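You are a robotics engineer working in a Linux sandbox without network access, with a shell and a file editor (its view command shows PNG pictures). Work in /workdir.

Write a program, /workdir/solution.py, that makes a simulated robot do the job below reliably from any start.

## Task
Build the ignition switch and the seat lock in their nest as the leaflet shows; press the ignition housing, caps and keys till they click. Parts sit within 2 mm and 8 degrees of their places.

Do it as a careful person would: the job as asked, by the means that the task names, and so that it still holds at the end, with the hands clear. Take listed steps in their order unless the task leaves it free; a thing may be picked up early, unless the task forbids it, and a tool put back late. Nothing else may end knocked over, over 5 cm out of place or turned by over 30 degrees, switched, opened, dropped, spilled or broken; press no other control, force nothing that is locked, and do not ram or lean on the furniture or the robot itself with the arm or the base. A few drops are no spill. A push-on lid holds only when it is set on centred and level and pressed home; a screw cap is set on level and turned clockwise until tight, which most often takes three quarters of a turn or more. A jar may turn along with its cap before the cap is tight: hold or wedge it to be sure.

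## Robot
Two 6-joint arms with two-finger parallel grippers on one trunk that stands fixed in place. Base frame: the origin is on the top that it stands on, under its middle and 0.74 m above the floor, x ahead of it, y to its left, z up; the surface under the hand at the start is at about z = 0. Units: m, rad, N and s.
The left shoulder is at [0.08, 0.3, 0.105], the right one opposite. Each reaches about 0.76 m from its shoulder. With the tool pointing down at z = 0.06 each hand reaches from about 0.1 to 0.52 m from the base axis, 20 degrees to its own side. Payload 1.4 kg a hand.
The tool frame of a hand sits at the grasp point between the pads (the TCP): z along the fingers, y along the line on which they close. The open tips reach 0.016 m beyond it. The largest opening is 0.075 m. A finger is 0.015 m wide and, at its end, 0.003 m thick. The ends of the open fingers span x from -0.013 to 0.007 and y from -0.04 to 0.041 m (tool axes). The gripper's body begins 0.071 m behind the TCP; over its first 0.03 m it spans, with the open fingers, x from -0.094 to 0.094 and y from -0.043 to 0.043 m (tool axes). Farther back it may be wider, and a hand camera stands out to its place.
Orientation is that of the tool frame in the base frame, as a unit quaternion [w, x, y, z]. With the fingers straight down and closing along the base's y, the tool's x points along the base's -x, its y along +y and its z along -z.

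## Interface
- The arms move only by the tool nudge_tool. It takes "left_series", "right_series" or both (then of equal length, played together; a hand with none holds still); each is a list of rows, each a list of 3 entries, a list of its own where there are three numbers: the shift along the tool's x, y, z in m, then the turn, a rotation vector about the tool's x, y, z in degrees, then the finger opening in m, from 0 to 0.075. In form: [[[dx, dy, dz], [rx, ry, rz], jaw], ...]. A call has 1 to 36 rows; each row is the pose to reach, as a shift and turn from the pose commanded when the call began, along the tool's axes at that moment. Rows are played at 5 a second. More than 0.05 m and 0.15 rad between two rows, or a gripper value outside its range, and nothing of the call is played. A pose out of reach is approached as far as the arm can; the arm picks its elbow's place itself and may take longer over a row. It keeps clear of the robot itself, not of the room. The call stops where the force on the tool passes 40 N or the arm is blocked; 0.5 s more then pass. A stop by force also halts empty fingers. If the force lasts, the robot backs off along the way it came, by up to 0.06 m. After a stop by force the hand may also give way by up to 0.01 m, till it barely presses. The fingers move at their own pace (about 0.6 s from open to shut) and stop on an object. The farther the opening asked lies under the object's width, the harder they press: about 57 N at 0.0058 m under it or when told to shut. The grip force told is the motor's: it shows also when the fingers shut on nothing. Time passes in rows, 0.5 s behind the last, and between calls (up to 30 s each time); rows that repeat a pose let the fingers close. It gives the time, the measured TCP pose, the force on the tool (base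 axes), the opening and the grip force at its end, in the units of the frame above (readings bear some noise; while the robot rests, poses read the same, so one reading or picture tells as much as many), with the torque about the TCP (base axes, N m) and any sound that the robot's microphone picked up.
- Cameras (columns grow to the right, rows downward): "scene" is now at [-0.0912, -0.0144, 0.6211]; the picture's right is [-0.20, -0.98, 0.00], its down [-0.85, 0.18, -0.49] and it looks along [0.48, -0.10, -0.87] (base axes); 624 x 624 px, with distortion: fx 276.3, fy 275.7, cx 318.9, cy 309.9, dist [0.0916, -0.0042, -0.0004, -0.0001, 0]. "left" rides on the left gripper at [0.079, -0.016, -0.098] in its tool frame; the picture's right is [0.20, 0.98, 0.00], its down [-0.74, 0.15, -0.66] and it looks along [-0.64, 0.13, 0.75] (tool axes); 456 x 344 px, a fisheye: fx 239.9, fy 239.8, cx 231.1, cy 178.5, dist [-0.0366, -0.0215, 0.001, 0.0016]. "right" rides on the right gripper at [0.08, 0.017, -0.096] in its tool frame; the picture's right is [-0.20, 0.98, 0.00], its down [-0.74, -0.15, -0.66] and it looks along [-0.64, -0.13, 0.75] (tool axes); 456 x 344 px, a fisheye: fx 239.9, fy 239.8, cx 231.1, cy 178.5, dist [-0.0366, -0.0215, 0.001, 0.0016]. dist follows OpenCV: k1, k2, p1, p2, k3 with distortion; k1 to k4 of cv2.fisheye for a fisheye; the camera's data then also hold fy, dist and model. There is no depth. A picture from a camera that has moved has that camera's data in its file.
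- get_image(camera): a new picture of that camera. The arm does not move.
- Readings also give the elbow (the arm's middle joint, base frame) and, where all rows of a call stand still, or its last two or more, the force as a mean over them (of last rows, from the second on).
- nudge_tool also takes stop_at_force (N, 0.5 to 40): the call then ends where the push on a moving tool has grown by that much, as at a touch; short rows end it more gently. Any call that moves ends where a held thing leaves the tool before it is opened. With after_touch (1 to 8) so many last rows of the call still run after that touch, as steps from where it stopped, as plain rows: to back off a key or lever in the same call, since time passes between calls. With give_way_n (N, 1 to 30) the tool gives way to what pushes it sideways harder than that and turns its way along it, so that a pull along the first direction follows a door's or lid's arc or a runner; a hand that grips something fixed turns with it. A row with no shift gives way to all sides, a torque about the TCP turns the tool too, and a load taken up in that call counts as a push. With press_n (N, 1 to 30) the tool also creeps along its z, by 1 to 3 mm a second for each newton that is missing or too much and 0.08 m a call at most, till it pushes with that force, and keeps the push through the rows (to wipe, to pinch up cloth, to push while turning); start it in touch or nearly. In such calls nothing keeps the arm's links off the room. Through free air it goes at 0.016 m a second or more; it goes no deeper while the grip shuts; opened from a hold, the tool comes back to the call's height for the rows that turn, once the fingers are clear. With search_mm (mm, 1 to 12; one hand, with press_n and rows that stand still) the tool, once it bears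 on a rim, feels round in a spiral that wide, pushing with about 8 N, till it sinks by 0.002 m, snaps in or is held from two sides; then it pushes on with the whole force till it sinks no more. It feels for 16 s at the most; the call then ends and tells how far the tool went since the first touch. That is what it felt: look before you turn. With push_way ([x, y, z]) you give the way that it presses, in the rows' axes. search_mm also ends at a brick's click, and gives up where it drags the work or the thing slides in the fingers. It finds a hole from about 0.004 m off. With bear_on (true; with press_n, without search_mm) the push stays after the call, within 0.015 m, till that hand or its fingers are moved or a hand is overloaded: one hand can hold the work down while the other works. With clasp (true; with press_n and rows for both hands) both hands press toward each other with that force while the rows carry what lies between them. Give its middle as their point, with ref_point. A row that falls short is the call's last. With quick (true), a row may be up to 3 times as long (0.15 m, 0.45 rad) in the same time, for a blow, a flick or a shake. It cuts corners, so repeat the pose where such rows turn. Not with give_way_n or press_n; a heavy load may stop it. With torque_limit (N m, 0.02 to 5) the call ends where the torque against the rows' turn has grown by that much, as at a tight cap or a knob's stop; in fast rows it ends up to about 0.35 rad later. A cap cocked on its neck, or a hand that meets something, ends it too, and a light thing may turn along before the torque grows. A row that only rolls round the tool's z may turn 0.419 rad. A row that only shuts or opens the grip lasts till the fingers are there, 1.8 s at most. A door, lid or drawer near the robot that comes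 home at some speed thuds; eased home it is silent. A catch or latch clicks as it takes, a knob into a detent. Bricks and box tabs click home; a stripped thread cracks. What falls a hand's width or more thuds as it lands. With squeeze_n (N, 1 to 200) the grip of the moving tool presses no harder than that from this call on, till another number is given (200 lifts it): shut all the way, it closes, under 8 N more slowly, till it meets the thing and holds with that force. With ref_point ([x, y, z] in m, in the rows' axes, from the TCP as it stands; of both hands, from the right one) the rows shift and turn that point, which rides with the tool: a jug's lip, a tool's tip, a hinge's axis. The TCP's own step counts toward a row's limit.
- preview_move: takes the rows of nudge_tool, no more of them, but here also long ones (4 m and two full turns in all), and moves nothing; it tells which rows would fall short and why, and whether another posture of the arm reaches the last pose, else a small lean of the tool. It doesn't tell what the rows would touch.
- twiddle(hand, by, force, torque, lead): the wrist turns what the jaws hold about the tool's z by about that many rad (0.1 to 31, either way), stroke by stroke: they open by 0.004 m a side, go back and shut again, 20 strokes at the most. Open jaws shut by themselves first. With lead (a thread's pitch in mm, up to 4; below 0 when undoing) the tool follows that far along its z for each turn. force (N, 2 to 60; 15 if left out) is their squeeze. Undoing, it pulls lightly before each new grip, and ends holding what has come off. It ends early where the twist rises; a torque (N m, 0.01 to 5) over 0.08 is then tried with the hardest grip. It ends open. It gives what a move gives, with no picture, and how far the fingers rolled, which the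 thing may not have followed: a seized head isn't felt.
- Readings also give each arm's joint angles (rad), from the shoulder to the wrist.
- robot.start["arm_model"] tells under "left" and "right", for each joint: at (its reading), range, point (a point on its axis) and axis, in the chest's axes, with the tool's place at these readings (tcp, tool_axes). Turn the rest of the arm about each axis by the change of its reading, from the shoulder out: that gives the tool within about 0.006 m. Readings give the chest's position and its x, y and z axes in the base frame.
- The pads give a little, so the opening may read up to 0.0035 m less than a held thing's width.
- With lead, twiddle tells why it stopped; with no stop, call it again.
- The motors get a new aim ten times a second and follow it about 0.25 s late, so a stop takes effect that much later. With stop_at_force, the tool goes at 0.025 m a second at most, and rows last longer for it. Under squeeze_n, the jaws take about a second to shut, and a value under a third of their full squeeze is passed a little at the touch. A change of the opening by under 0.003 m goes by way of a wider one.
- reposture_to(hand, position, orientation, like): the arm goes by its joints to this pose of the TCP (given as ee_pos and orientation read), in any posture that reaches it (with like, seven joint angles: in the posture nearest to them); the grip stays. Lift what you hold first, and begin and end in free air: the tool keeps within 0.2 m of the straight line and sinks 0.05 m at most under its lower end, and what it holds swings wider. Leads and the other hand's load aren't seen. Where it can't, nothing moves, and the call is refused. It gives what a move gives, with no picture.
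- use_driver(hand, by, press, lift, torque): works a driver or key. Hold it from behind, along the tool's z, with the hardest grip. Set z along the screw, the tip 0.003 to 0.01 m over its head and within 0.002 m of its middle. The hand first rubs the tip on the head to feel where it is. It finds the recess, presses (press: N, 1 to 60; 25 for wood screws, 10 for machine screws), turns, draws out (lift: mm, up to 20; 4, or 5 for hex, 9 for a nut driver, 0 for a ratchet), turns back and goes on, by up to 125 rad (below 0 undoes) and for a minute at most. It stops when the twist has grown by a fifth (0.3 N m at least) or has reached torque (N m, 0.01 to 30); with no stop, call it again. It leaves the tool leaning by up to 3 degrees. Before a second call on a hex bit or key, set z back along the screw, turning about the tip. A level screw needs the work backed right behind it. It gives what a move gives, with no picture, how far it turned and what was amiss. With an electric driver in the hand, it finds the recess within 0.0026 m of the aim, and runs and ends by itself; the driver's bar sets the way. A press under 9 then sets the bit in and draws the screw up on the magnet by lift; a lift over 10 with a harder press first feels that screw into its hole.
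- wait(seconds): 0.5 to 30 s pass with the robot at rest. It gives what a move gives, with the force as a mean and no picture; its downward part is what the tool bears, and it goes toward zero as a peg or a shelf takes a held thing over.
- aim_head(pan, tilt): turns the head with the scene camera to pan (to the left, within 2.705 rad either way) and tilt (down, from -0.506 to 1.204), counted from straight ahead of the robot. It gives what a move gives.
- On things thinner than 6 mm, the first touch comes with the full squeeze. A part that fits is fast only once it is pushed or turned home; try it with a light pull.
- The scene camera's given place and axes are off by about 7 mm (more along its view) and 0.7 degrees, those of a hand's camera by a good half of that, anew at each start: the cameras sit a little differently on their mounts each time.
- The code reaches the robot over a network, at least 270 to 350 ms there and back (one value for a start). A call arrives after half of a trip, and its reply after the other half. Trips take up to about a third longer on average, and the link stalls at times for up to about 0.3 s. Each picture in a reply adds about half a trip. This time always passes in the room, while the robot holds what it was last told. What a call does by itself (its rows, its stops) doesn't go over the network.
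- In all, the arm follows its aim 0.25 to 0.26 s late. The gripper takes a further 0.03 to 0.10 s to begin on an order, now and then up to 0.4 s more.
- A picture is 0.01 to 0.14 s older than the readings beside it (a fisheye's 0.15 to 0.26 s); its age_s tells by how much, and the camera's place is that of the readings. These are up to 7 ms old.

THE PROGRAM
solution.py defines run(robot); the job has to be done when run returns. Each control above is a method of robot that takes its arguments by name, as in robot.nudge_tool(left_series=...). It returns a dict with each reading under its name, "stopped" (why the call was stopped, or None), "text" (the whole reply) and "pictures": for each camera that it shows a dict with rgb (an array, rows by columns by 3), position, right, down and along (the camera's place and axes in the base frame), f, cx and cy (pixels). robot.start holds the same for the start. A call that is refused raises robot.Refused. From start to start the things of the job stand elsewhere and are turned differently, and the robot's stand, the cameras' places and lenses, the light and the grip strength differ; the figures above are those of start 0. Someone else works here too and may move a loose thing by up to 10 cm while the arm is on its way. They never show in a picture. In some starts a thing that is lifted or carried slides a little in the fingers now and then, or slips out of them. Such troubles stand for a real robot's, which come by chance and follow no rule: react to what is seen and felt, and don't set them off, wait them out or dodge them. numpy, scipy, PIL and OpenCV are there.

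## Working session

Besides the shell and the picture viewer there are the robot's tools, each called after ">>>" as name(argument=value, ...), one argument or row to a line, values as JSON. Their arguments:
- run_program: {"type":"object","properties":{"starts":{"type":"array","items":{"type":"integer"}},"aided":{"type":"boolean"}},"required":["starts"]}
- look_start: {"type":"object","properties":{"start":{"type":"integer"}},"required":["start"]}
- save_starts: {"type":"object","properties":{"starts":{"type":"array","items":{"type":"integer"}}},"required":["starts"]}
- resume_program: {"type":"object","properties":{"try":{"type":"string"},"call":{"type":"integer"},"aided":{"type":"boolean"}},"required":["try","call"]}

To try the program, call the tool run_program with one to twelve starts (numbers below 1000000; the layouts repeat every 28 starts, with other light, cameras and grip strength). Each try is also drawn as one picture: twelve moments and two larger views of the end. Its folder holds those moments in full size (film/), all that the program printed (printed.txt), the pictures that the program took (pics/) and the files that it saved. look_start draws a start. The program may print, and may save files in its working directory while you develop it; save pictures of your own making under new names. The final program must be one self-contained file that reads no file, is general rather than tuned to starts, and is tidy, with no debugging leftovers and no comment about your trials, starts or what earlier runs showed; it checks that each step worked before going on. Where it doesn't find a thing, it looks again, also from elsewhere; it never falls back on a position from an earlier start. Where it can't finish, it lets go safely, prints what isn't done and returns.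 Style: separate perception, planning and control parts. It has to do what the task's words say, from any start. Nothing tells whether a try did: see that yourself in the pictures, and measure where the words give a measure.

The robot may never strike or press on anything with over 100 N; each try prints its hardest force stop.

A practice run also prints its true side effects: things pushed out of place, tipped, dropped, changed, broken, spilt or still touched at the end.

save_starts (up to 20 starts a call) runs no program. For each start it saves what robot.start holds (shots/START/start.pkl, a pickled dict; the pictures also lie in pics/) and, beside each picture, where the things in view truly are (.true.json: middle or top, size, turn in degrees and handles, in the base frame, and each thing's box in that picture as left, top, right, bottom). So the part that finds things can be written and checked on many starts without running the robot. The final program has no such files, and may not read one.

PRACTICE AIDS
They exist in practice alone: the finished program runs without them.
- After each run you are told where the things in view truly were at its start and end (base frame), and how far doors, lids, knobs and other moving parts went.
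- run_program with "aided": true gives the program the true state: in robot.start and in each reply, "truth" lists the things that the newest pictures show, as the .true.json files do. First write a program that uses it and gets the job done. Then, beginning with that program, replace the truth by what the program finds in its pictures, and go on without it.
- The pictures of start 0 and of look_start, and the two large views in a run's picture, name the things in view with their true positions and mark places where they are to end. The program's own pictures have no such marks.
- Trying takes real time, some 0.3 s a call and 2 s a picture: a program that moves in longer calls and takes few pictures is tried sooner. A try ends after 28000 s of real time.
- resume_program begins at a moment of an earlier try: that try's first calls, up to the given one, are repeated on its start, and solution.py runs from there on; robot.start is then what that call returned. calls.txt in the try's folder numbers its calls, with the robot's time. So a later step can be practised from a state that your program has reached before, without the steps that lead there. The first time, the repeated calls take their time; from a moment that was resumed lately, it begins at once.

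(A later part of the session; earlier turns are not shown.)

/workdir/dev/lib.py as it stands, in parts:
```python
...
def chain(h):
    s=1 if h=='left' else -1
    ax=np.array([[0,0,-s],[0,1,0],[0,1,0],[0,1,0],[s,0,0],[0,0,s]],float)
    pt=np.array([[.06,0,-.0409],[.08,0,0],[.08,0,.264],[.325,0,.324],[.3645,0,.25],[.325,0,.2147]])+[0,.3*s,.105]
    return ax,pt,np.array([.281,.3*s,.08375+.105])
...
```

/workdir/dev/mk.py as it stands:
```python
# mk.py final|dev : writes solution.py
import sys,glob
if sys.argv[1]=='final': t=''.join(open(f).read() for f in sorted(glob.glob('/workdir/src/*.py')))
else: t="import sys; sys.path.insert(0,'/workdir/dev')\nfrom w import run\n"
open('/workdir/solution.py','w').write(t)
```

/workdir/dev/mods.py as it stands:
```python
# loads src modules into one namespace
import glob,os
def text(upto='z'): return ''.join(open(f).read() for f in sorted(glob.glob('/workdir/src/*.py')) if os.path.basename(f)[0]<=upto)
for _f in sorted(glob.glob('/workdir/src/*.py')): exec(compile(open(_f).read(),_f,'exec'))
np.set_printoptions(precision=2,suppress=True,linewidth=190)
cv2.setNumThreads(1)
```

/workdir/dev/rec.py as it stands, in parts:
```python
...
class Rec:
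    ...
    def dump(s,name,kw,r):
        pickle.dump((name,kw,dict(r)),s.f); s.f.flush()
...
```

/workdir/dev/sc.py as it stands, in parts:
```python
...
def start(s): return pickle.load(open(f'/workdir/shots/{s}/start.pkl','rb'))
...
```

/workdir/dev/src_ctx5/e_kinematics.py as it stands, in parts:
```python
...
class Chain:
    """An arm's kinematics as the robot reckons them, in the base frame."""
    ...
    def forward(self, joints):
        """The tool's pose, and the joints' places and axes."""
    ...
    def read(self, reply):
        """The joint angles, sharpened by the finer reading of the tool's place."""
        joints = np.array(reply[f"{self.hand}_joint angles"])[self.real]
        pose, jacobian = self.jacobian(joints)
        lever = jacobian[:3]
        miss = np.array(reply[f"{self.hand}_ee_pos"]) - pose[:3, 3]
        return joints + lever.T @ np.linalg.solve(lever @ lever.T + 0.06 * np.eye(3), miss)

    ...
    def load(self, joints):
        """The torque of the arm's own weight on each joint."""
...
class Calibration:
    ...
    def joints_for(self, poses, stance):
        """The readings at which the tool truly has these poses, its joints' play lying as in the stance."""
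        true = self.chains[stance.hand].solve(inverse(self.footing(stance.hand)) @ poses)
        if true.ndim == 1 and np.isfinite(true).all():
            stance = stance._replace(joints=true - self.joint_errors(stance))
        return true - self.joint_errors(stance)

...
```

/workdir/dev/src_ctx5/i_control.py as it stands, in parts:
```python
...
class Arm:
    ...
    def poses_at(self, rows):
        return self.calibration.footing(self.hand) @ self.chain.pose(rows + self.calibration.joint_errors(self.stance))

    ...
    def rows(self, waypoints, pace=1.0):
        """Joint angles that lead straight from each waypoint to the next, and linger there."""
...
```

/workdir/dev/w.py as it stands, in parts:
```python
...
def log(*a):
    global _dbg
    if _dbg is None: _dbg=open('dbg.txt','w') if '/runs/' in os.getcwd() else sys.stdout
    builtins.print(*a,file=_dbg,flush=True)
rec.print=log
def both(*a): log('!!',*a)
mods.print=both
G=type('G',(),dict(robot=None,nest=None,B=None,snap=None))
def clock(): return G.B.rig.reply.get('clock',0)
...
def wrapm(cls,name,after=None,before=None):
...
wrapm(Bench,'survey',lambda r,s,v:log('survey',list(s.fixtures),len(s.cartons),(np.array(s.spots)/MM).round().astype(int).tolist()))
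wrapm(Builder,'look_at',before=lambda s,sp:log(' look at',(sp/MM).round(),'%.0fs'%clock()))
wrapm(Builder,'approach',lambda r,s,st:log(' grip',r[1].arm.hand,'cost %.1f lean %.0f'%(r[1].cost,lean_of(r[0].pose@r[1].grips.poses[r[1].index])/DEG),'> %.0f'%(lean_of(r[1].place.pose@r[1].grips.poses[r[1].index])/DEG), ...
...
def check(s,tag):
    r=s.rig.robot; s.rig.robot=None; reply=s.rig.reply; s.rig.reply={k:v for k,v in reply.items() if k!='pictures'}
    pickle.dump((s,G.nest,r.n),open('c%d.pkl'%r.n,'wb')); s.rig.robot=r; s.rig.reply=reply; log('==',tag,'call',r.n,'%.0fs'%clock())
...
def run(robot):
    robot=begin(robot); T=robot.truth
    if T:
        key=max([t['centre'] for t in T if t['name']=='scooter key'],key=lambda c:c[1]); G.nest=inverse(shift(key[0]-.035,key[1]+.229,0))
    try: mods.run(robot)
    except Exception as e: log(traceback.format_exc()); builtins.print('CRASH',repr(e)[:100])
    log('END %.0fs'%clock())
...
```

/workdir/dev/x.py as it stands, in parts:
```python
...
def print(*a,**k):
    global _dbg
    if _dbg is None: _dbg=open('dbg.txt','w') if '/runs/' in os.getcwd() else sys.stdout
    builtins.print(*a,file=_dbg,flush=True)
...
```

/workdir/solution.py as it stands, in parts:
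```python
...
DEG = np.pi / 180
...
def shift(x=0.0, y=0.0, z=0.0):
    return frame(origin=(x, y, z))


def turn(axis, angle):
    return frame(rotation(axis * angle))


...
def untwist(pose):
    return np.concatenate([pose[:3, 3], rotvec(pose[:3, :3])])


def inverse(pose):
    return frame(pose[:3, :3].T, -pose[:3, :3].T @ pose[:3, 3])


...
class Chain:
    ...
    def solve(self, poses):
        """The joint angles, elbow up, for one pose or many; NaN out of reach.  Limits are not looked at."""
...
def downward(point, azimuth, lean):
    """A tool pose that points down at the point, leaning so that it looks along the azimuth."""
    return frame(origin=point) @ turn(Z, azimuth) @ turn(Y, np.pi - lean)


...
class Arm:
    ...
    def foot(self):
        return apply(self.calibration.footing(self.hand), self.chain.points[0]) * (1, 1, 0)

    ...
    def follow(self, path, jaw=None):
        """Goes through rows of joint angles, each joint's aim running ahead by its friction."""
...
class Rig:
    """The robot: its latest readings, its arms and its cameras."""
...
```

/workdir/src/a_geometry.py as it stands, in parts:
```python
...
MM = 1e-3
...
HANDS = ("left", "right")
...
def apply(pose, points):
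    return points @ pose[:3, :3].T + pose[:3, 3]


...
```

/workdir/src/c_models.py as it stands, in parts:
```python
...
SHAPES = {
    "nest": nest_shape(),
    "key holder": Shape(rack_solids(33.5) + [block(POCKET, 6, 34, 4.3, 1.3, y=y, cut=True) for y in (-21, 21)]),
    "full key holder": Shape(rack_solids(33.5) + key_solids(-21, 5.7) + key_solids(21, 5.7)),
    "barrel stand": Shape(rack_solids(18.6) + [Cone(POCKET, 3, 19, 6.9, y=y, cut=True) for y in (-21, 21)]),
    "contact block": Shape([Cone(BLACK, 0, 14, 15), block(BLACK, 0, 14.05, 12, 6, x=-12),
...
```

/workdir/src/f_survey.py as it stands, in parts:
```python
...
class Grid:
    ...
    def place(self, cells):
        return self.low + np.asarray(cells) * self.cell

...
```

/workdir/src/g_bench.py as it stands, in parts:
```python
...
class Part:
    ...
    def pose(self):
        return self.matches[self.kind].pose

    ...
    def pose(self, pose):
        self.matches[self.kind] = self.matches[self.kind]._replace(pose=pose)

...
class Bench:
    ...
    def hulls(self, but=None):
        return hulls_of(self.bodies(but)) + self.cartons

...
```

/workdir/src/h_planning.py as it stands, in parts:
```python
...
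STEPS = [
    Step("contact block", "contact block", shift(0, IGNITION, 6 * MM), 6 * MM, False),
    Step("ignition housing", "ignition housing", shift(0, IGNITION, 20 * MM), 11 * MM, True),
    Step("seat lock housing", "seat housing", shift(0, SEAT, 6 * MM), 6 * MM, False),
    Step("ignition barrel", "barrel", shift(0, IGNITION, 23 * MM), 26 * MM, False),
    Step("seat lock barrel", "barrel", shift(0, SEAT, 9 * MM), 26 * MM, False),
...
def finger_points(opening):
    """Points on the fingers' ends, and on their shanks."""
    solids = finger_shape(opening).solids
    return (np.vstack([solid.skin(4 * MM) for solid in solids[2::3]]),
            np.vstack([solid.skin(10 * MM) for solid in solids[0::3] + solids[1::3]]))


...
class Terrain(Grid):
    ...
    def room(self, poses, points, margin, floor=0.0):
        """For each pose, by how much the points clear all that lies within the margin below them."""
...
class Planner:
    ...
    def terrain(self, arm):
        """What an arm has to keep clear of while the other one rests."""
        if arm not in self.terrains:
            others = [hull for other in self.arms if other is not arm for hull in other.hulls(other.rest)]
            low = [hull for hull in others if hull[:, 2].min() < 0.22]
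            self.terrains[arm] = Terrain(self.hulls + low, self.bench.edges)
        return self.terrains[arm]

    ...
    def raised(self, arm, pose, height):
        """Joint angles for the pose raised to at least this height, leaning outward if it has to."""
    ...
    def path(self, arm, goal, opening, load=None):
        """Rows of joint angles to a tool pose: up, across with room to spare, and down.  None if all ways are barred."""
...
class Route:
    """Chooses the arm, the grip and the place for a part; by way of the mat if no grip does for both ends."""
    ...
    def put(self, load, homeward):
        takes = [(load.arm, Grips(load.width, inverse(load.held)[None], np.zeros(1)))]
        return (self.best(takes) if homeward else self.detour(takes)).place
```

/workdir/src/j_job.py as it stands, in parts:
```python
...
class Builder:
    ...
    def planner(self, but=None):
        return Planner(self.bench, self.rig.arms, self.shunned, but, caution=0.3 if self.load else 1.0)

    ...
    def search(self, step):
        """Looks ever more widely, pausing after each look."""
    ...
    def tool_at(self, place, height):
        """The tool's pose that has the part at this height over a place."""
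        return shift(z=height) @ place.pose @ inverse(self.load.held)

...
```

```bash
cd /workdir/dev; python - <<'E'
s=open('w.py').read()
s=s.replace("def both(*a): log('!!',*a)\n","""class Abort(BaseException): pass
def both(*a):
    log('!!',*a,'[%d %.0fs]'%(G.robot.n,clock())); G.troubles+=1
    if G.troubles>=G.most or clock()>G.limit: check(G.B,'abort'); raise Abort()
""")
s=s.replace("dict(robot=None,nest=None,B=None,snap=None)","dict(robot=None,nest=None,B=None,snap=None,troubles=0,most=9,limit=1300)")
s=s.replace("    except Exception as e: log(traceback","    except Abort: builtins.print('ABORTED')\n    except Exception as e: log(traceback")
s=s.replace("wrapm(Builder,'look_at',before=lambda s,sp:log(' look at',(sp/MM).round(),'%.0fs'%clock()))","""def _la(s,sp):
    log(' look at',(sp/MM).round(),'%.0fs'%clock())
    if clock()>G.limit: check(s,'abort'); raise Abort()
wrapm(Builder,'look_at',before=_la)""")
open('w.py','w').write(s)
E
cd ..; python dev/mk.py dev; cat dev/y.py | head -40; cat dev/q6.py
```

```text
# dev helpers on top of src
from mods import *
import pickle,json,builtins,sys,time
KIND={'contact block':'contact block','ignition housing':'ignition housing','seat lock housing':'seat housing','greased barrel':'barrel','black face cap':'black cap','silver face cap':'silver cap','scooter key':'key'}
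U=np.repeat([MM,DEG],3)
DOWN=turn(Y,np.pi)
def axis_of(t):
    k=KIND[t['name']]; T=shift(*t['centre'][:2],t['foot_top_z'][0])@turn(Z,(t['yaw']+90)*DEG)
    return T@shift(x={'contact block':4.5*MM,'seat housing':-3*MM}.get(k,0))
from snaps import *
def calls(run,a,b):
    L=rec.read(run); print(run)
    for n in range(a,min(b+1,len(L))):
        nm,kw,r=L[n]
        if nm=='get_image': continue
        h=kw.get('hand') or ('left' if 'left_series' in kw else 'right')
        print(' ',n,'%.0fs'%r['clock'],nm[:5],len(kw.get(h+'_series',[])),'jaw %.1f'%(kw[h+'_series'][-1][2]*1e3) if h+'_series' in kw else '',(np.array(r[h+'_ee_pos'])*1e3).round(),'open %.1f'%(r[h+'_opening']*1e3),r[h+'_grasp_force'],r[h+'_force'],(r['stopped'] or '')[:50],r.get('heard',''))
if __name__=='__main__': calls(sys.argv[1],int(sys.argv[2]),int(sys.argv[3]))
```

>>> run_program(
  starts=[1009,1010],
  aided=true,
)

```text
start 1009: the program ran to its end; ended at 583 s after 271 calls; force stops 0; side effects: none; picture: runs/019_start1009/film.png
truly, at the start (base frame, m): contact block middle [0.371, -0.154, 0.01], turned -11.0 degrees; seat lock housing middle [0.413, 0.061, 0.015], turned -157.0 degrees; greased barrel middle [0.304, 0.293, 0.017], turned 76.0 degrees; greased barrel middle [0.458, 0.24, 0.017], turned -153.0 degrees; ignition housing middle [0.297, 0.123, 0.015], turned 72.0 degrees; black face cap middle [0.298, 0.202, 0.008], turned -147.0 degrees; silver face cap middle [0.183, 0.077, 0.008], turned -50.0 degrees; scooter key middle [0.333, -0.281, 0.031], turned -90.0 degrees; scooter key middle [0.333, -0.323, 0.031], turned -90.0 degrees; stock carton middle [0.65, 0.43, 0.045], turned -84.0 degrees; leaflet middle [0.592, -0.029, 0.133],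 turned -99.0 degrees; stock carton middle [0.66, -0.52, 0.045], turned -94.0 degrees
truly, at the end (base frame, m): contact block middle [0.293, -0.02, 0.016], turned -89.0 degrees; seat lock housing middle [0.301, -0.094, 0.021], turned -90.0 degrees; greased barrel middle [0.298, -0.094, 0.026], turned -88.0 degrees; ignition housing middle [0.298, -0.02, 0.035], turned 91.0 degrees; black face cap middle [0.298, -0.02, 0.051], turned -162.0 degrees; silver face cap middle [0.298, -0.094, 0.037], turned -80.0 degrees; scooter key middle [0.297, -0.019, 0.056], turned -90.0 degrees; scooter key middle [0.297, -0.094, 0.042], turned -90.0 degrees; stock carton middle [0.65, 0.43, 0.045], turned -84.0 degrees

start 1010: the program ran to its end; ended at 474 s after 181 calls; force stops 0; side effects: sc barrel is still touched; picture: runs/019_start1010/film.png
truly, at the start (base frame, m): contact block middle [0.128, -0.039, 0.01], turned 64.0 degrees; seat lock housing middle [0.37, -0.18, 0.015], turned -51.0 degrees; greased barrel middle [0.014, 0.177, 0.017], turned -120.0 degrees; greased barrel middle [0.389, 0.05, 0.017], turned 139.0 degrees; ignition housing middle [0.165, 0.129, 0.015], turned 80.0 degrees; black face cap middle [0.278, -0.111, 0.008], turned -128.0 degrees; silver face cap middle [0.271, 0.152, 0.008], turned 87.0 degrees; scooter key middle [0.283, -0.231, 0.031], turned -90.0 degrees; scooter key middle [0.283, -0.273, 0.031], turned -90.0 degrees; stock carton middle [0.6, 0.48, 0.045], turned -84.0 degrees; stock carton middle [0.61, -0.47, 0.045], turned -94.0 degrees; leaflet middle [0.549, 0.045, 0.133], turned -85.0 degrees
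truly, at the end (base frame, m): contact block middle [0.244, 0.03, 0.016], turned -91.0 degrees; seat lock housing middle [0.251, -0.044, 0.021], turned -89.0 degrees; greased barrel middle [0.01, 0.177, 0.103], turned -119.0 degrees; greased barrel middle [0.248, 0.03, 0.04], turned 89.0 degrees; ignition housing middle [0.248, 0.03, 0.035], turned 91.0 degrees; black face cap middle [0.278, -0.111, 0.008], turned -128.0 degrees; silver face cap middle [0.271, 0.152, 0.008], turned 87.0 degrees; scooter key middle [0.283, -0.231, 0.031], turned -90.0 degrees; scooter key middle [0.283, -0.273, 0.031], turned -90.0 degrees; stock carton middle [0.61, -0.47, 0.045], turned -94.0 degrees
ABORTED
```

```bash
cd /workdir; grep -n '== seat lock barrel' -A70 runs/019_start1010/dbg.txt | grep -v '  sight' | cut -c1-330 | head -70
```

```text
93:== seat lock barrel call 142 372s
94-  examine #144 [-232.  179.] d 84 barrel 0.86 silver 0.28 black  0.10 {err [-2.7 -1.   0.5] yaw -0 tilt 0/0}
95- grip left cost 1.8 lean 0 > 0  378s
96-  pinpoint #148 True 0.89 {err [-2.7 -1.   0.5] yaw 2 tilt 0/0}
97-  [149 388s]  {'left hand out of reach, approached as far as the arm can': "row 2 (row 2: the arm would meet the robot's body; short by 0.005 m and 0.0 rad)"}
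98-!! seat lock barrel: the left arm fell short; trying again [149 388s]
99-  examine #152 [-237.  178.] d 86 barrel 0.88 silver 0.26 black  0.09 {err [-2.4 -1.3  0.3] yaw 0 tilt 0/0}
100- grip left cost 2.0 lean -0 > 0  396s
101-  pinpoint #156 True 0.91 {err [-3.  -1.   0.5] yaw -2 tilt 0/0}
102-  [157 406s]  {'left hand out of reach, approached as far as the arm can': "row 2 (row 2: the arm would meet the robot's body; short by 0.003 m and 0.017 rad)"}
103-!! seat lock barrel: the left arm fell short; trying again [157 406s]
104-  examine #162 [-237.  178.] d 57 barrel 0.87 silver 0.39 black  0.09 {err [1.7 1.7 0.3] yaw 1 tilt 0/0}
105- grip right cost 2.4 lean -10 > -10  425s
106-  pinpoint #166 True 0.9 {err [1.  1.7 0.3] yaw 2 tilt 0/0}
107-  [167 435s]  {'right hand out of reach, approached as far as the arm can': "row 2 (row 2: the arm would meet the robot's body; short by 0.004 m and 0.017 rad)"}
108-!! seat lock barrel: the right arm fell short; trying again [167 435s]
109-  examine #172 [-233.  181.] d 42 barrel 0.86 silver 0.34 black  0.11 {err [-3.3  0.3  0. ] yaw -1 tilt 0/0}
110- grip left cost 3.6 lean -20 > -20  456s
111-  pinpoint #176 True 0.88 {err [-3.7  0.3  0.3] yaw 2 tilt 0/0}
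112-  taken #179 open 13.4 0.87 [ 0.2 -0.2  0.1 -0.6  0.1 -7.5] {err [-4.2  1.   0.3] yaw -6 tilt 0/2}
113-!! seat lock barrel: the left arm has no clear way; trying again [180 470s]
114-!! seat lock barrel: the left arm has no clear way; trying again [181 474s]
115-!! seat lock barrel: the left arm has no clear way; trying again [181 474s]
116-!! seat lock barrel: the left arm has no clear way; trying again [181 474s]
117-!! seat lock barrel: the left arm has no clear way; trying again [181 474s]
118-!! seat lock barrel: the left arm has no clear way; trying again [181 474s]
119-== abort call 181 474s
120-END 474s
```

```bash
cd /workdir/dev; cat > d1.py <<'E'
from y import *
B,nest,n=pickle.load(open('/workdir/runs/019_start1010/c181.pkl','rb'))
st=STEPS[4]; arm=B.load.arm; B.shunned.clear()
P=B.planner(); t=time.time(); place=Route(P,st).put(B.load,True); print(time.time()-t,place.pose[:3,3],place.in_nest,place.cost)
goal=B.tool_at(place,place.depth+.014)
print(arm.stance.joints,arm.joints_for(goal),arm.pose[:3,3],arm.foot)
low=np.vstack([*finger_points(.013),apply(B.load.held,SHAPES['barrel'].corners)])
for h in (.07,.11,.16):
    a,b=P.raised(arm,arm.pose,h),P.raised(arm,goal,h); print(h,a,b)
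    way=(a or [arm.stance.joints])+b
    poses=arm.poses_at(arm.rows(way,.5))
    print((poses[:,:3,3]*1e3).round().astype(int).tolist())
    print((P.terrain(arm).room(poses,low,2,.035)*1e3).round()); print((P.terrain(arm).room(poses,P.BODY,2)*1e3).round())
print([ (h.min(0).round(2),h.max(0).round(2)) for h in P.hulls[-7:]], B.bench.edges)
E
OMP_NUM_THREADS=1 python d1.py; grep -h 'out of reach' ../runs/01[3-9]*/dbg.txt | sed 's/.*row [0-9]*: //' | sed 's/; short.*//' | sort | uniq -c
```

```text
0.17435526847839355 [ 0.   -0.04  0.01] True 0.30000000000000004
[ 2.54 -0.34  2.18  1.52  1.87 -0.77] [0.82 0.64 1.22 1.43 1.24 1.2 ] [-0.24  0.18  0.13] [-0.19  0.3   0.  ]
0.07 [array([ 2.54, -0.34,  2.18,  1.52,  1.87, -0.77])] [array([0.81, 0.64, 1.22, 1.43, 1.26, 1.2 ])]
[[-244, 180, 126], [-244, 178, 127], [-245, 177, 127], [-245, 176, 127], [-246, 174, 127], [-246, 172, 128], [-247, 171, 128], [-248, 169, 128], [-248, 166, 128], [-249, 164, 128], [-249, 162, 128], [-250, 159, 128], [-250, 156, 128], [-251, 153, 128], [-251, 150, 128], [-251, 147, 128], [-251, 144, 127], [-251, 140, 127], [-251, 136, 127], [-251, 132, 127], [-250, 128, 126], [-250, 124, 126], [-249, 120, 126], [-248, 115, 125], [-247, 111, 125], [-246, 106, 124], [-244, 101, 124], [-243, 96, 123], [-241, 91, 123], [-239, 86, 122], [-236, 81, 121], [-234, 76, 121], [-231, 71, 120], [-227, 65, 119], [-224, 60, 119], [-220, 55, 118], [-216, 49, 117], [-212, 44, 117], [-207, 39, 116], [-202, 33, 115], [-197, 28, 114], [-191, 23, 113], [-185, 18, 112], [-179, 13, 111], [-173, 8, 110], [-166, 3, 110], [-159, -1, 109], [-151, -6, 108], [-144, -10, 106], [-136, -14, 105], [-127, -18, 104], [-119, -21, 103], [-110, -25, 102], [-101, -28, 101], [-91, -30, 100], [-81, -33, 99], [-71, -35, 97], [-61, -37, 96], [-51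, -38, 95], [-40, -39, 93], [-29, -40, 92], [-19, -41, 91], [-7, -41, 89], [4, -40, 88], [4, -40, 88]]
[  52.   52.   53.   53.   53.   53.   53.   53.   53.   54.   54.   53.   53.   53.   53.   53.   53.   52.   52.   52.   52.   51.   51.   50.   50.   50.   49.   49.   48.   47. -403.
 -413. -421. -428. -429. -423. -413. -390.  -19.    4.    4.   39.   38.   37.   36.   35.   34.   33.   32.   31.   30.   29.   28.   27.   26.   24.   23.   22.   21.   19.   18.   17.
   15.   14.   14.]
[ 162.  163.  164.  165.  166.  167.  168.  169.  169.  170.  171.  171.  172.  173.  173.   88. -392. -392. -393. -393. -393. -394. -394. -395. -395. -396. -396. -397. -397. -397. -397.
 -395. -396. -394. -394. -392. -390. -390. -388. -386. -386. -381. -382. -379. -376. -377. -374. -375. -371.  101.  104.  112.  105.   96.   91.   89.   92.   91.   89.   92.   91.   94.
   93.   97.   97.]
0.11 [array([ 2.54, -0.34,  2.18,  1.52,  1.87, -0.77])] [array([0.8 , 0.64, 1.14, 1.52, 1.26, 1.2 ])]
[[-244, 180, 127], [-244, 178, 127], [-245, 177, 128], [-245, 176, 129], [-246, 174, 129], [-246, 172, 130], [-247, 170, 130], [-248, 168, 131], [-248, 166, 131], [-249, 164, 131], [-249, 162, 132], [-250, 159, 132], [-250, 156, 132], [-251, 153, 133], [-251, 150, 133], [-251, 147, 133], [-251, 143, 133], [-251, 140, 133], [-251, 136, 133], [-251, 132, 133], [-250, 128, 133], [-250, 124, 133], [-249, 120, 133], [-248, 115, 133], [-247, 111, 133], [-246, 106, 133], [-244, 101, 133], [-243, 96, 133], [-241, 91, 133], [-239, 86, 132], [-236, 81, 132], [-234, 76, 132], [-231, 70, 131], [-227, 65, 131], [-224, 60, 131], [-220, 54, 130], [-216, 49, 130], [-212, 44, 130], [-207, 38, 129], [-202, 33, 129], [-197, 28, 128], [-191, 23, 128], [-185, 18, 127], [-179, 13, 126], [-173, 8, 126], [-166, 3, 125],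 [-159, -1, 125], [-151, -6, 124], [-144, -10, 123], [-136, -14, 123], [-127, -18, 122], [-119, -21, 121], [-110, -25, 120], [-100, -28, 120], [-91, -31, 119], [-81, -33, 118], [-71, -35, 117], [-61, -37, 116], [-51, -38, 115], [-40, -40, 114], [-29, -40, 113], [-19, -41, 112], [-7, -41, 111], [4, -40, 110], [4, -40, 110]]
[  52.   53.   54.   54.   55.   55.   56.   56.   57.   57.   57.   58.   58.   58.   58.   58.   59.   59.   59.   59.   59.   59.   59.   59.   59.   58.   58.   58.   58.   58. -393.
 -402. -409. -417. -417. -410. -400. -377.   -5.   17.   19.   53.   53.   52.   51.   51.   50.   50.   49.   48.   48.   47.   46.   45.   44.   44.   43.   42.   41.   40.   39.   38.
   37.   36.   36.]
[ 163.  164.  165.  166.  168.  169.  170.  171.  172.  173.  174.  175.  176.  177.  178.   93. -386. -386. -386. -386. -386. -386. -387. -387. -387. -387. -387. -387. -387. -387. -384.
 -384. -384. -382. -379. -380. -377. -377. -375. -373. -372. -367. -367. -364. -361. -361. -358. -358. -354.  118.  122.  130.  123.  115.  110.  109.  112.  111.  109.  113.  112.  116.
  115.  119.  119.]
0.16 [] [array([0.78, 0.46, 1.22, 1.42, 1.21, 1.18])]
[[-244, 180, 126], [-244, 179, 127], [-245, 177, 128], [-245, 176, 128], [-246, 174, 129], [-246, 173, 129], [-247, 171, 130], [-248, 169, 130], [-248, 167, 131], [-249, 165, 131], [-250, 163, 131], [-250, 160, 132], [-251, 157, 132], [-251, 154, 133], [-251, 151, 133], [-252, 148, 134], [-252, 145, 134], [-252, 141, 134], [-252, 137, 135], [-252, 134, 135], [-251, 130, 136], [-251, 125, 136], [-250, 121, 136], [-249, 117, 137], [-248, 112, 137], [-247, 107, 138], [-246, 103, 138], [-244, 98, 138], [-242, 93, 139], [-240, 88, 139], [-238, 82, 140], [-235, 77, 140], [-232, 72, 141], [-229, 66, 141], [-226, 61, 142], [-222, 56,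 142], [-218, 50, 143], [-213, 45, 143], [-209, 39, 144], [-204, 34, 144], [-199, 29, 145], [-193, 23, 145], [-187, 18, 146], [-181, 13, 146], [-174, 8, 147], [-167, 4, 148], [-160, -1, 148], [-153, -6, 149], [-145, -10, 150], [-137, -14, 150], [-129, -18, 151], [-120, -21, 152], [-111, -25, 152], [-102, -28, 153], [-92, -30, 154], [-82, -33, 154], [-72, -35, 155], [-62, -37, 156], [-51, -38, 156], [-41, -40, 157], [-30, -40, 158], [-19, -41, 159], [-8, -41, 159], [4, -40, 160], [4, -40, 160]]
[  52.   53.   53.   54.   54.   55.   55.   56.   56.   56.   57.   57.   58.   58.   58.   59.   59.   60.   60.   60.   61.   61.   62.   62.   63.   63.   63.   64.   64.   65.   65.
 -388. -395. -394. -401. -393. -363.    9.   10.   13.   35.   71.   72.   72.   73.   74.   74.   75.   75.   76.   77.   77.   78.   79.   79.   80.   81.   82.   82.   83.   84.   84.
   85.   86.   86.]
[ 163.  164.  166.  167.  168.  170.  171.  173.  174.  176.  177.  179.  180.  182.  183.   96.   97. -379. -378. -378. -377. -376. -376. -375. -374. -373. -373. -372. -371. -370. -370.
 -367. -367. -365. -363. -361. -359. -357. -354. -353. -351. -348.  127.  129.  131. -340. -336. -335. -331. -330.  146.  149.  137.  136.  135.  138.  139.  143.  144.  148.  148.  153.
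  153.  156.  156.]
[(array([-0.42, -0.02,  0.06]), array([-0.23,  0.02,  0.57])), (array([-0.3 , -0.05,  0.  ]), array([-0.2 ,  0.05,  0.04])), (array([-0.29, -0.04,  0.  ]), array([-0.21,  0.04,  0.1 ])), (array([-0.23,  0.2 ,  0.  ]), array([-0.15,  0.4 ,  0.01])), (array([-0.23,  0.25,  0.  ]), array([-0.14,  0.35,  0.15])), (array([-0.23, -0.4 ,  0.  ]), array([-0.15, -0.2 ,  0.01])), (array([-0.24, -0.35,  0.  ]), array([-0.14, -0.25,  0.15]))] [[-0.35 -0.61]
 [ 0.46  0.6 ]]
      4 joint 4 at its end (1 is at the shoulder)
      2 joint 6 at its end (1 is at the shoulder)
     10 the arm would meet the other arm
     30 the arm would meet the robot's body
```

```bash
cd /workdir/dev; cat > d2.py <<'E'
from y import *
import rec,glob,os,re
def seg(P,a,b):
    a,b=np.array(a,float),np.array(b,float); t=np.clip((P-a)@(b-a)/((b-a)@(b-a)),0,1); return np.linalg.norm(P-a-t[:,None]*(b-a),axis=1).min()*1e3
for run in sorted(glob.glob('/workdir/runs/01[3-9]*')):
    if not os.path.exists(run+'/log.pk'): continue
    L=rec.read(os.path.basename(run)); ch={h:Chain(L[0][2],h) for h in HANDS}
    for n,(nm,kw,r) in enumerate(L):
        for k,v in r.items():
            if 'out of reach' in k and 'meet' in v:
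                h=k.split()[0]; c=ch[h]; q=c.read(r); T,pl,_=c.forward(q); H=apply(T,c.HAND); o=ch['left' if h=='right' else 'right']
                rows=re.findall(r'rows? ([\d, to\-and]+)\(',v)
                print(os.path.basename(run)[4:],n,h[0],'body' if 'body' in v else 'arm ','%s/%d'%(rows[0].strip()[-9:] if rows else '',len(kw[h+'_series'])),q.round(2),(T[:3,3]*1e3).round(),'foot %.0f upper %.0f post %.0f ofoot %.0f'%(seg(H,pl[0]*(1,1,0),pl[1]),seg(H,pl[1],pl[2]),seg(H,(0,0,0),(0,0,.105)),seg(H,o.points[0]*(1,1,0),o.points[1])),v[-22:-1])
print(ch['left'].points,ch['left'].low,ch['left'].high)
E
OMP_NUM_THREADS=1 python d2.py | cut -c1-200; grep -n '"gripper"' -A8 ../src/c_models.py | head -30; grep -n 'def finger_shape' -A16 ../src/c_models.py
```

```text
start0 376 r body 35/36 [1.84 0.78 0.77 1.49 1.85 1.05] [-52. 139. 112.] foot 352 upper 190 post 102 ofoot 171 0.025 m and 0.035 rad
start0 450 l body 25/26 [ 1.57 -0.4   2.34  1.23  1.53  1.13] [ 14. 157.  78.] foot 75 upper 75 post 90 ofoot 359 y 0.005 m and 0.0 rad
start0 473 r body 10/11 [-0.24 -0.54  2.41  1.31  1.54  1.54] [ 192. -283.   77.] foot 52 upper 52 post 254 ofoot 490 0.004 m and 0.017 rad
start0 551 l body 24/25 [ 1.93 -0.27  2.3   1.28  1.68 -0.88] [ 63. 161.  77.] foot 72 upper 72 post 67 ofoot 374 y 0.006 m and 0.0 rad
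start0 606 r body 13/14 [-0.02 -0.53  2.41  1.31  1.55 -1.65] [ 189. -343.   74.] foot 54 upper 54 post 286 ofoot 558 0.004 m and 0.035 rad
start12 274 r body 22/24 [-0.55 -0.77  2.32  1.49  1.66 -1.84] [ 128. -409.  125.] foot 62 upper 58 post 315 ofoot 597  0.013 m and 0.07 rad
start12 392 r body 13/14 [-2.34 -0.72  2.31  1.48  1.42  1.87] [  23. -434.  129.] foot 74 upper 58 post 321 ofoot 617 0.004 m and 0.035 rad
start12 501 l body 4/9 [1.9  0.7  0.71 1.43 2.09 1.41] [ -57. -175.  174.] foot 403 upper 207 post 148 ofoot 180 0.037 m and 0.052 rad
start12 610 l body 5/28 [ 2.24 -0.56  2.27  1.42  1.58  0.97] [-35. 237. 113.] foot 53 upper 53 post 164 ofoot 460 y 0.005 m and 0.0 rad
start16 209 l body 6/7 [1.85 0.89 0.6  1.37 1.88 1.05] [ -69. -195.  110.] foot 397 upper 194 post 144 ofoot 161  0.026 m and 0.07 rad
start16 210 l body 1/2 [1.85 0.89 0.59 1.37 1.88 1.05] [ -69. -195.  112.] foot 398 upper 194 post 145 ofoot 161 y 0.005 m and 0.0 rad
start19 148 r body 32/36 [1.89 0.83 0.51 1.49 1.9  1.12] [-78. 176. 159.] foot 396 upper 191 post 150 ofoot 194 0.023 m and 0.035 rad
start20 243 r body 33/35 [-2.04 -0.73  2.33  1.47  1.51  1.83] [  53. -429.  117.] foot 58 upper 57 post 322 ofoot 619 0.007 m and 0.035 rad
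start20 258 r body 8/9 [-1.13 -0.6   2.34  1.45  1.56  1.69] [ 152. -385.  100.] foot 51 upper 51 post 359 ofoot 633 0.004 m and 0.017 rad
start20 267 r body 31/31 [-0.83 -0.65  2.31  1.48  1.74 -1.96] [  94. -439.  122.] foot 77 upper 55 post 338 ofoot 623 y 0.003 m and 0.0 rad
start20 286 r body 25/26 [-1.4  -0.64  2.32  1.49  1.59  1.92] [ 119. -413.  108.] foot 58 upper 58 post 346 ofoot 640 0.013 m and 0.017 rad
start20 333 r body 27/28 [-1.77 -0.69  2.34  1.46  1.54  1.83] [  83. -426.  110.] foot 56 upper 55 post 333 ofoot 630 0.013 m and 0.087 rad
start20 356 l body 32/36 [1.87 0.73 0.87 1.34 2.04 1.05] [ -39. -162.  117.] foot 362 upper 197 post 112 ofoot 168 0.007 m and 0.017 rad
start21 271 r arm  3/36 [ 1.52  0.69  0.82  1.3   1.3  -0.77] [ 69. 180. 146.] foot 350 upper 190 post 148 ofoot 90 y 0.013 m and 0.0 rad
start21 296 r body 8/16 [ 1.63 -0.17  1.98  1.24  1.55 -1.6 ] [ 88. -47. 126.] foot 178 upper 171 post 69 ofoot 301 0.022 m and 0.105 rad
start21 359 r body 20/21 [-0.77 -0.78  2.32  1.49  1.57  1.87] [ 173. -351.  123.] foot 56 upper 56 post 330 ofoot 587 0.008 m and 0.035 rad
start21 395 r body 24/26 [-0.92 -0.87  2.31  1.49  1.85 -1.71] [  55. -438.  152.] foot 76 upper 59 post 328 ofoot 608  0.015 m and 0.07 rad
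start21 429 r arm  36/36 [ 1.47  0.81  0.64  1.41  1.53 -0.02] [101. 170. 132.] foot 342 upper 144 post 103 ofoot 115 0.033 m and 0.052 rad
start21 462 r arm  34/36 [ 1.5   0.77  0.96  1.18  1.46 -0.55] [ 98. 174.  71.] foot 330 upper 190 post 124 ofoot 77 0.006 m and 0.017 rad
start21 463 r arm  1/5 [ 1.5   0.77  0.95  1.18  1.46 -0.55] [ 96. 175.  73.] foot 330 upper 190 post 124 ofoot 78 y 0.007 m and 0.0 rad
start21 464 r arm  1/5 [ 1.5   0.77  0.95  1.18  1.46 -0.55] [ 96. 175.  73.] foot 330 upper 190 post 124 ofoot 78 y 0.009 m and 0.0 rad
start21 465 r arm  1/5 [ 1.5   0.77  0.95  1.18  1.46 -0.55] [ 96. 175.  73.] foot 330 upper 190 post 124 ofoot 78 y 0.009 m and 0.0 rad
start21 466 r arm  1/21 [ 1.5   0.77  0.95  1.18  1.46 -0.55] [ 96. 175.  73.] foot 330 upper 190 post 124 ofoot 78 y 0.003 m and 0.0 rad
start21 467 r arm  1/5 [ 1.5   0.77  0.95  1.18  1.46 -0.55] [ 96. 175.  73.] foot 330 upper 190 post 124 ofoot 78 y 0.009 m and 0.0 rad
start21 468 r arm  1/5 [ 1.5   0.77  0.95  1.18  1.46 -0.55] [ 96. 175.  73.] foot 330 upper 190 post 124 ofoot 78 y 0.009 m and 0.0 rad
start21 469 r arm  1/5 [ 1.5   0.77  0.95  1.18  1.46 -0.55] [ 96. 175.  73.] foot 330 upper 190 post 124 ofoot 78 by 0.01 m and 0.0 rad
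start21 495 l body 31/34 [1.86 0.74 0.91 1.38 1.92 1.32] [ -56. -149.   96.] foot 377 upper 204 post 101 ofoot 160 0.009 m and 0.017 rad
start21 532 r body 15/16 [-1.37 -0.79  2.3   1.48  1.42  1.77] [ 150. -401.  138.] foot 71 upper 64 post 342 ofoot 635 y 0.004 m and 0.0 rad
start21 550 r body 13/14 [ 1.54 -0.34  2.3   1.21  1.48  0.55] [  27. -163.   80.] foot 69 upper 54 post 71 ofoot 353 y 0.003 m and 0.0 rad
start21 573 r body 20/24 [ 1.66 -0.22  2.07  1.2   1.57  0.35] [  27. -107.  109.] foot 89 upper 73 post 73 ofoot 331 0.027 m and 0.122 rad
start21 590 l body 19/20 [ 1.48  0.53  1.35  0.7   1.54 -0.07] [ 103. -194.   86.] foot 325 upper 210 post 80 ofoot 91 y 0.012 m and 0.0 rad
start21 607 l body 29/32 [ 1.37  0.69  1.14  0.84  1.36 -0.37] [ 146. -207.   70.] foot 342 upper 195 post 149 ofoot 88 0.021 m and 0.052 rad
start1010 149 l body 2/4 [ 1.63 -0.43  2.44  1.16  1.59  0.88] [ 22. 178.  56.] foot 55 upper 55 post 81 ofoot 367 y 0.005 m and 0.0 rad
start1010 157 l body 2/3 [ 2.18 -0.45  2.48  1.13  1.6  -0.95] [ 24. 176.  50.] foot 51 upper 51 post 112 ofoot 416 0.003 m and 0.017 rad
start1010 167 r body 2/4 [1.49 0.78 1.06 1.3  1.4  1.73] [ 28. 170.  56.] foot 367 upper 206 post 111 ofoot 75 0.004 m and 0.017 rad
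[[0.06 0.3  0.06]
 [0.08 0.3  0.1 ]
 [0.19 0.3  0.34]
 [0.44 0.3  0.36]
 [0.48 0.3  0.29]
 [0.44 0.3  0.25]] [-2.58 -1.54  0.03 -1.54  0.03 -2.06] [3.02 2.06 3.05 1.54 3.11 2.06]
98:    "gripper": Shape([block(FINGER, -101, -71, 47, 65, x=-47), block(FINGER, -125, -71, 50, 43, x=50),
99-                      block(FINGER, -250, -101, 45, 45, x=-44)]),
100-}
18:def finger_shape(opening):
19-    """Both fingers in the tool's frame."""
20-    # z, the back and the front along x, the inner and the outer face along y
21-    sections = [(-66, -50, 7.4, 3.1, 24), (-47.3, -47.2, 7.4, 3.1, 21.9), (-7, -23.7, 7, 0.3, 6.4), (16, -4.7, 7, 0, 3)]
22-    solids = []
23-    for side in (1, -1):
24-        levels = [(z, back, front, *sorted(side * (opening / MM / 2 + y) for y in faces))
25-                  for z, back, front, *faces in sections]
26-        solids += [Wedge(FINGER, a, b) for a, b in zip(levels, levels[1:])]
27-    return Shape(solids)
28-
29-
30-def nest_shape():
31-    return Shape([
32-        block(SLATE, 0, 6.1, 42.2, 88.2), block(CREAM, 6.1, 12, 30, 70),
33-        block(LABEL, 6.1, 6.25, 4.9, 23.4, x=-36.1, y=32), block(LABEL, 6.1, 6.25, 4.9, 17.2, x=-36.1, y=-42),
34-        Cone(POCKET, 6.15, 12.01, 15.5, y=32, cut=True), block(POCKET, 6.15, 12.01, 12.3, 6.6, x=-12.3, y=32, cut=True),
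```

```bash
cd /workdir/dev; cat > pr4.py <<'E'
from y import *
import mods
def segd(P,a,b):
    t=np.clip((P-a)@(b-a)/((b-a)@(b-a)),0,1); return np.linalg.norm(P-a-t[:,None]*(b-a),axis=1).min()
def gaps(c,o,oq,q):
    T,pl,_=c.forward(q); H=apply(T,c.HAND); op=o.forward(oq)[1]; F=np.vstack([np.linspace(pl[2],pl[3],8),np.linspace(pl[1],pl[2],6)]); Z0=np.zeros(3)
    pole=lambda P:min(segd(P,Z0,Z*.105),segd(P,Z*.08,np.array([-.15,0,.55])))
    return np.array([min(segd(H,pl[0]*(1,1,0),pl[1]),segd(H,pl[1],pl[2])),pole(H),pole(F)-.03,min(segd(H,op[0]*(1,1,0),op[1]),segd(H,op[1],op[2]))-.02])
def run(robot):
    rig=Rig(robot); rng=np.random.default_rng(int(abs(robot.start['left_ee_pos'][2])*1e4+abs(robot.start['right_ee_pos'][2])*1e7))
    for arm in rig.arms:
        s=1 if arm.hand=='left' else -1
        q=arm.chain.solve(shift(*arm.foot[:2])@turn(Z,s*30*DEG)@downward((.21,0,.12),0,0)); arm.follow(arm.rows([arm.stance.joints,q]))
    out=[]; t0=time.time(); home=[a.stance.joints for a in rig.arms]
    for k,arm in enumerate(rig.arms):
        c=arm.chain; other=rig.arms[1-k]; o,oq=other.chain,other.stance.joints; s=1-2*k
        q=c.solve(shift(*arm.foot[:2])@turn(Z,-s*45*DEG)@downward((.27,0,.12),0,0)); arm.follow(arm.rows([arm.stance.joints,q])); q0=arm.stance.joints
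        ok=lambda q:np.isfinite(q).all() and (q>c.low+.03).all() and (q<c.high-.03).all() and q[2]>.35
        n=0
        while n<300 and time.time()-t0<300*(k+1):
            kind=rng.choice([0,0,0,0,1,1,2,3,3]); mid=[arm.foot,np.zeros(3),np.array([-.05,-s*.15,0]),other.foot][kind]
            while True:
                a=rng.uniform(0,7); r=rng.uniform(.04,.2); p=mid+(r*np.cos(a),r*np.sin(a),rng.uniform(.015,.15))
                deep=c.solve(downward(p,rng.uniform(0,7),rng.uniform(-45,45)*DEG))
                if not ok(deep) or p[0]<-.1: continue
                g=gaps(c,o,oq,deep)
                if g.min()>.03 or g.argmin()!=kind: continue
                for _ in range(20):
                    safe=deep+rng.normal(0,1,6)*(.25,.25,.35,.2,.15,.3)
                    if ok(safe) and c.pose(safe)[2,3]>.01 and gaps(c,o,oq,safe).min()>.09: break
                else: continue
                Q=np.vstack([np.linspace(q0,safe,9)[1:],np.linspace(safe,deep,29)[1:]])
                if min(gaps(c,o,oq,q).min() for q in Q[:8])>.07: break
            steps=[untwist(inverse(arm.commanded)@T) for T in c.pose(Q)]
            try: r=robot.preview_move(**{arm.hand+'_series':[[list(st[:3]),list(st[3:]/DEG),.03] for st in steps]})
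            except robot.Refused as e: print(e); continue
            out.append((arm.hand,kind,Q,oq,{k:v for k,v in r.items() if k!='pictures'})); n+=1
        arm.follow(arm.rows([arm.stance.joints,home[k]]))
    pickle.dump((out,{a.hand:a.chain for a in rig.arms}),open('probe.pkl','wb')); print(len(out),time.time()-t0); print(out[0][-1]['text'][:600])
E
cd ..; echo "import sys; sys.path.insert(0,'/workdir/dev')
from pr4 import run" > solution.py
```

```text
(no output)
```

>>> run_program(
  starts=[3,5],
  aided=true,
)

```text
start 3: the program ran to its end; ended at 287 s after 606 calls; force stops 0; side effects: none; picture: runs/020_start3/film.png
truly, at the start (base frame, m): contact block middle [0.287, 0.284, 0.01], turned 173.0 degrees; seat lock housing middle [0.166, 0.048, 0.015], turned -179.0 degrees; greased barrel middle [0.336, 0.079, 0.017], turned 47.0 degrees; greased barrel middle [0.315, 0.192, 0.017], turned -34.0 degrees; ignition housing middle [0.198, 0.107, 0.015], turned -29.0 degrees; black face cap middle [0.399, -0.028, 0.008], turned 63.0 degrees; silver face cap middle [0.436, 0.115, 0.008], turned -92.0 degrees; scooter key middle [0.333, -0.281, 0.031], turned -90.0 degrees; scooter key middle [0.333, -0.323, 0.031], turned -90.0 degrees; stock carton middle [0.65, 0.43, 0.045], turned -84.0 degrees; leaflet middle [0.585, 0.004, 0.133], turned -88.0 degrees; stock carton middle [0.66, -0.52, 0.045], turned -94.0 degrees
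truly, at the end (base frame, m): contact block middle [0.287, 0.284, 0.01], turned 173.0 degrees; seat lock housing middle [0.166, 0.048, 0.015], turned -179.0 degrees; greased barrel middle [0.336, 0.079, 0.017], turned 47.0 degrees; greased barrel middle [0.315, 0.192, 0.017], turned -34.0 degrees; ignition housing middle [0.198, 0.107, 0.015], turned -29.0 degrees; black face cap middle [0.399, -0.028, 0.008], turned 63.0 degrees; silver face cap middle [0.436, 0.115, 0.008], turned -92.0 degrees; scooter key middle [0.333, -0.281, 0.031], turned -90.0 degrees; scooter key middle [0.333, -0.323, 0.031], turned -90.0 degrees; stock carton middle [0.65, 0.43, 0.045], turned -84.0 degrees; stock carton middle [0.66, -0.52, 0.045], turned -94.0 degrees
600 509.4238519668579
left hand would fall short: row 30, 31, 32, 33, 34, 35, 36 (row 30: the arm would meet the robot's body; short by 0.02 m and 0.052 rad; no clear posture reaches the last pose from here; it does with the tool turned by [-0.192, 0.14, -0.122] rad about the base axes)

start 5: the program ran to its end; ended at 329 s after 606 calls; force stops 0; side effects: none; picture: runs/020_start5/film.png
truly, at the start (base frame, m): contact block middle [0.378, -0.264, 0.01], turned -165.0 degrees; seat lock housing middle [0.174, -0.127, 0.015], turned 11.0 degrees; greased barrel middle [0.354, 0.017, 0.017], turned 121.0 degrees; greased barrel middle [0.432, 0.209, 0.017], turned 61.0 degrees; ignition housing middle [0.092, -0.066, 0.015], turned 175.0 degrees; black face cap middle [0.14, 0.038, 0.008], turned 42.0 degrees; silver face cap middle [0.398, -0.066, 0.008], turned -31.0 degrees; scooter key middle [0.333, -0.331, 0.031], turned -90.0 degrees; scooter key middle [0.333, -0.373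, 0.031], turned -90.0 degrees; leaflet middle [0.597, -0.167, 0.133], turned -94.0 degrees; stock carton middle [0.65, 0.38, 0.045], turned -84.0 degrees; stock carton middle [0.66, -0.57, 0.045], turned -94.0 degrees
truly, at the end (base frame, m): contact block middle [0.378, -0.264, 0.01], turned -165.0 degrees; seat lock housing middle [0.174, -0.127, 0.015], turned 11.0 degrees; greased barrel middle [0.354, 0.017, 0.017], turned 121.0 degrees; greased barrel middle [0.432, 0.209, 0.017], turned 61.0 degrees; ignition housing middle [0.092, -0.066, 0.015], turned 175.0 degrees; black face cap middle [0.14, 0.038, 0.008], turned 42.0 degrees; silver face cap middle [0.398, -0.066, 0.008], turned -31.0 degrees; scooter key middle [0.333, -0.331, 0.031], turned -90.0 degrees; scooter key middle [0.333, -0.373, 0.031], turned -90.0 degrees; stock carton middle [0.65, 0.38, 0.045], turned -84.0 degrees; leaflet middle [0.597, -0.167, 0.133], turned -94.0 degrees
600 530.0318269729614
every row is in reach
```

```bash
cd /workdir/dev; cat > d3.py <<'E'
from y import *
import re
from pr4 import gaps
D=[]
for run in ('020_start3','020_start5'):
    out,ch=pickle.load(open(f'/workdir/runs/{run}/probe.pkl','rb'))
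    for hand,kind,Q,oq,r in out:
        m=re.search(r'\(row (\d+): ([^;]*);',r['text'])
        k=int(m.group(1))-1 if m else 36; why=m.group(2) if m else ''
        D.append(dict(hand=hand,kind=kind,Q=Q,oq=oq,k=k,why=why,c=ch[hand],o=ch['left' if hand=='right' else 'right']))
if __name__=='__main__':
    from collections import Counter
    print(Counter((int(d['kind']),d['why'][:30],d['k']<9) for d in D))
    for kind in range(4):
        G=np.array([gaps(d['c'],d['o'],d['oq'],d['Q'][min(d['k'],35)]) for d in D if d['kind']==kind and ('meet' in d['why'])])*1e3
        print(kind,np.percentile(G[:,kind],[2,10,25,50,75,90,98]).round(),np.percentile(G.min(1),[2,10,25,50,75,90,98]).round())
E
OMP_NUM_THREADS=1 python d3.py
```

```text
Counter({(0, "the arm would meet the robot's", False): 402, (1, "the arm would meet the robot's", False): 213, (3, 'the arm would meet the other a', False): 197, (2, "the arm would meet the robot's", False): 97, (0, '', False): 85, (1, '', False): 67, (3, "the arm would meet the robot's", False): 33, (0, 'joint 4 at its end (1 is at th', True): 29, (3, '', False): 22, (2, '', False): 22, (2, 'the arm would meet the other a', False): 11, (0, 'joint 6 at its end (1 is at th', True): 8, (0, "the arm can't take that pose f", True): 6, (0, 'joint 4 at its end (1 is at th', False): 3, (0, 'joint 6 at its end (1 is at th', False): 1, (0, 'joint 4, 6 at its end (1 is at', True): 1, (1, "the arm can't take that pose f", True): 1, (1, 'the arm would meet the other a', False): 1, (0, 'joint 4, 6 at its end (1 is at', False): 1})
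0 [ 5. 14. 24. 37. 45. 48. 57.] [ 5. 14. 24. 37. 45. 48. 57.]
1 [ 4.  6. 12. 18. 24. 29. 43.] [ 4.  6. 12. 18. 24. 29. 42.]
2 [  5.   9.  17.  47.  80. 118. 178.] [ 3.  5.  7. 12. 21. 47. 77.]
3 [-0. 11. 18. 23. 34. 45. 65.] [-0. 11. 18. 23. 34. 45. 65.]
```

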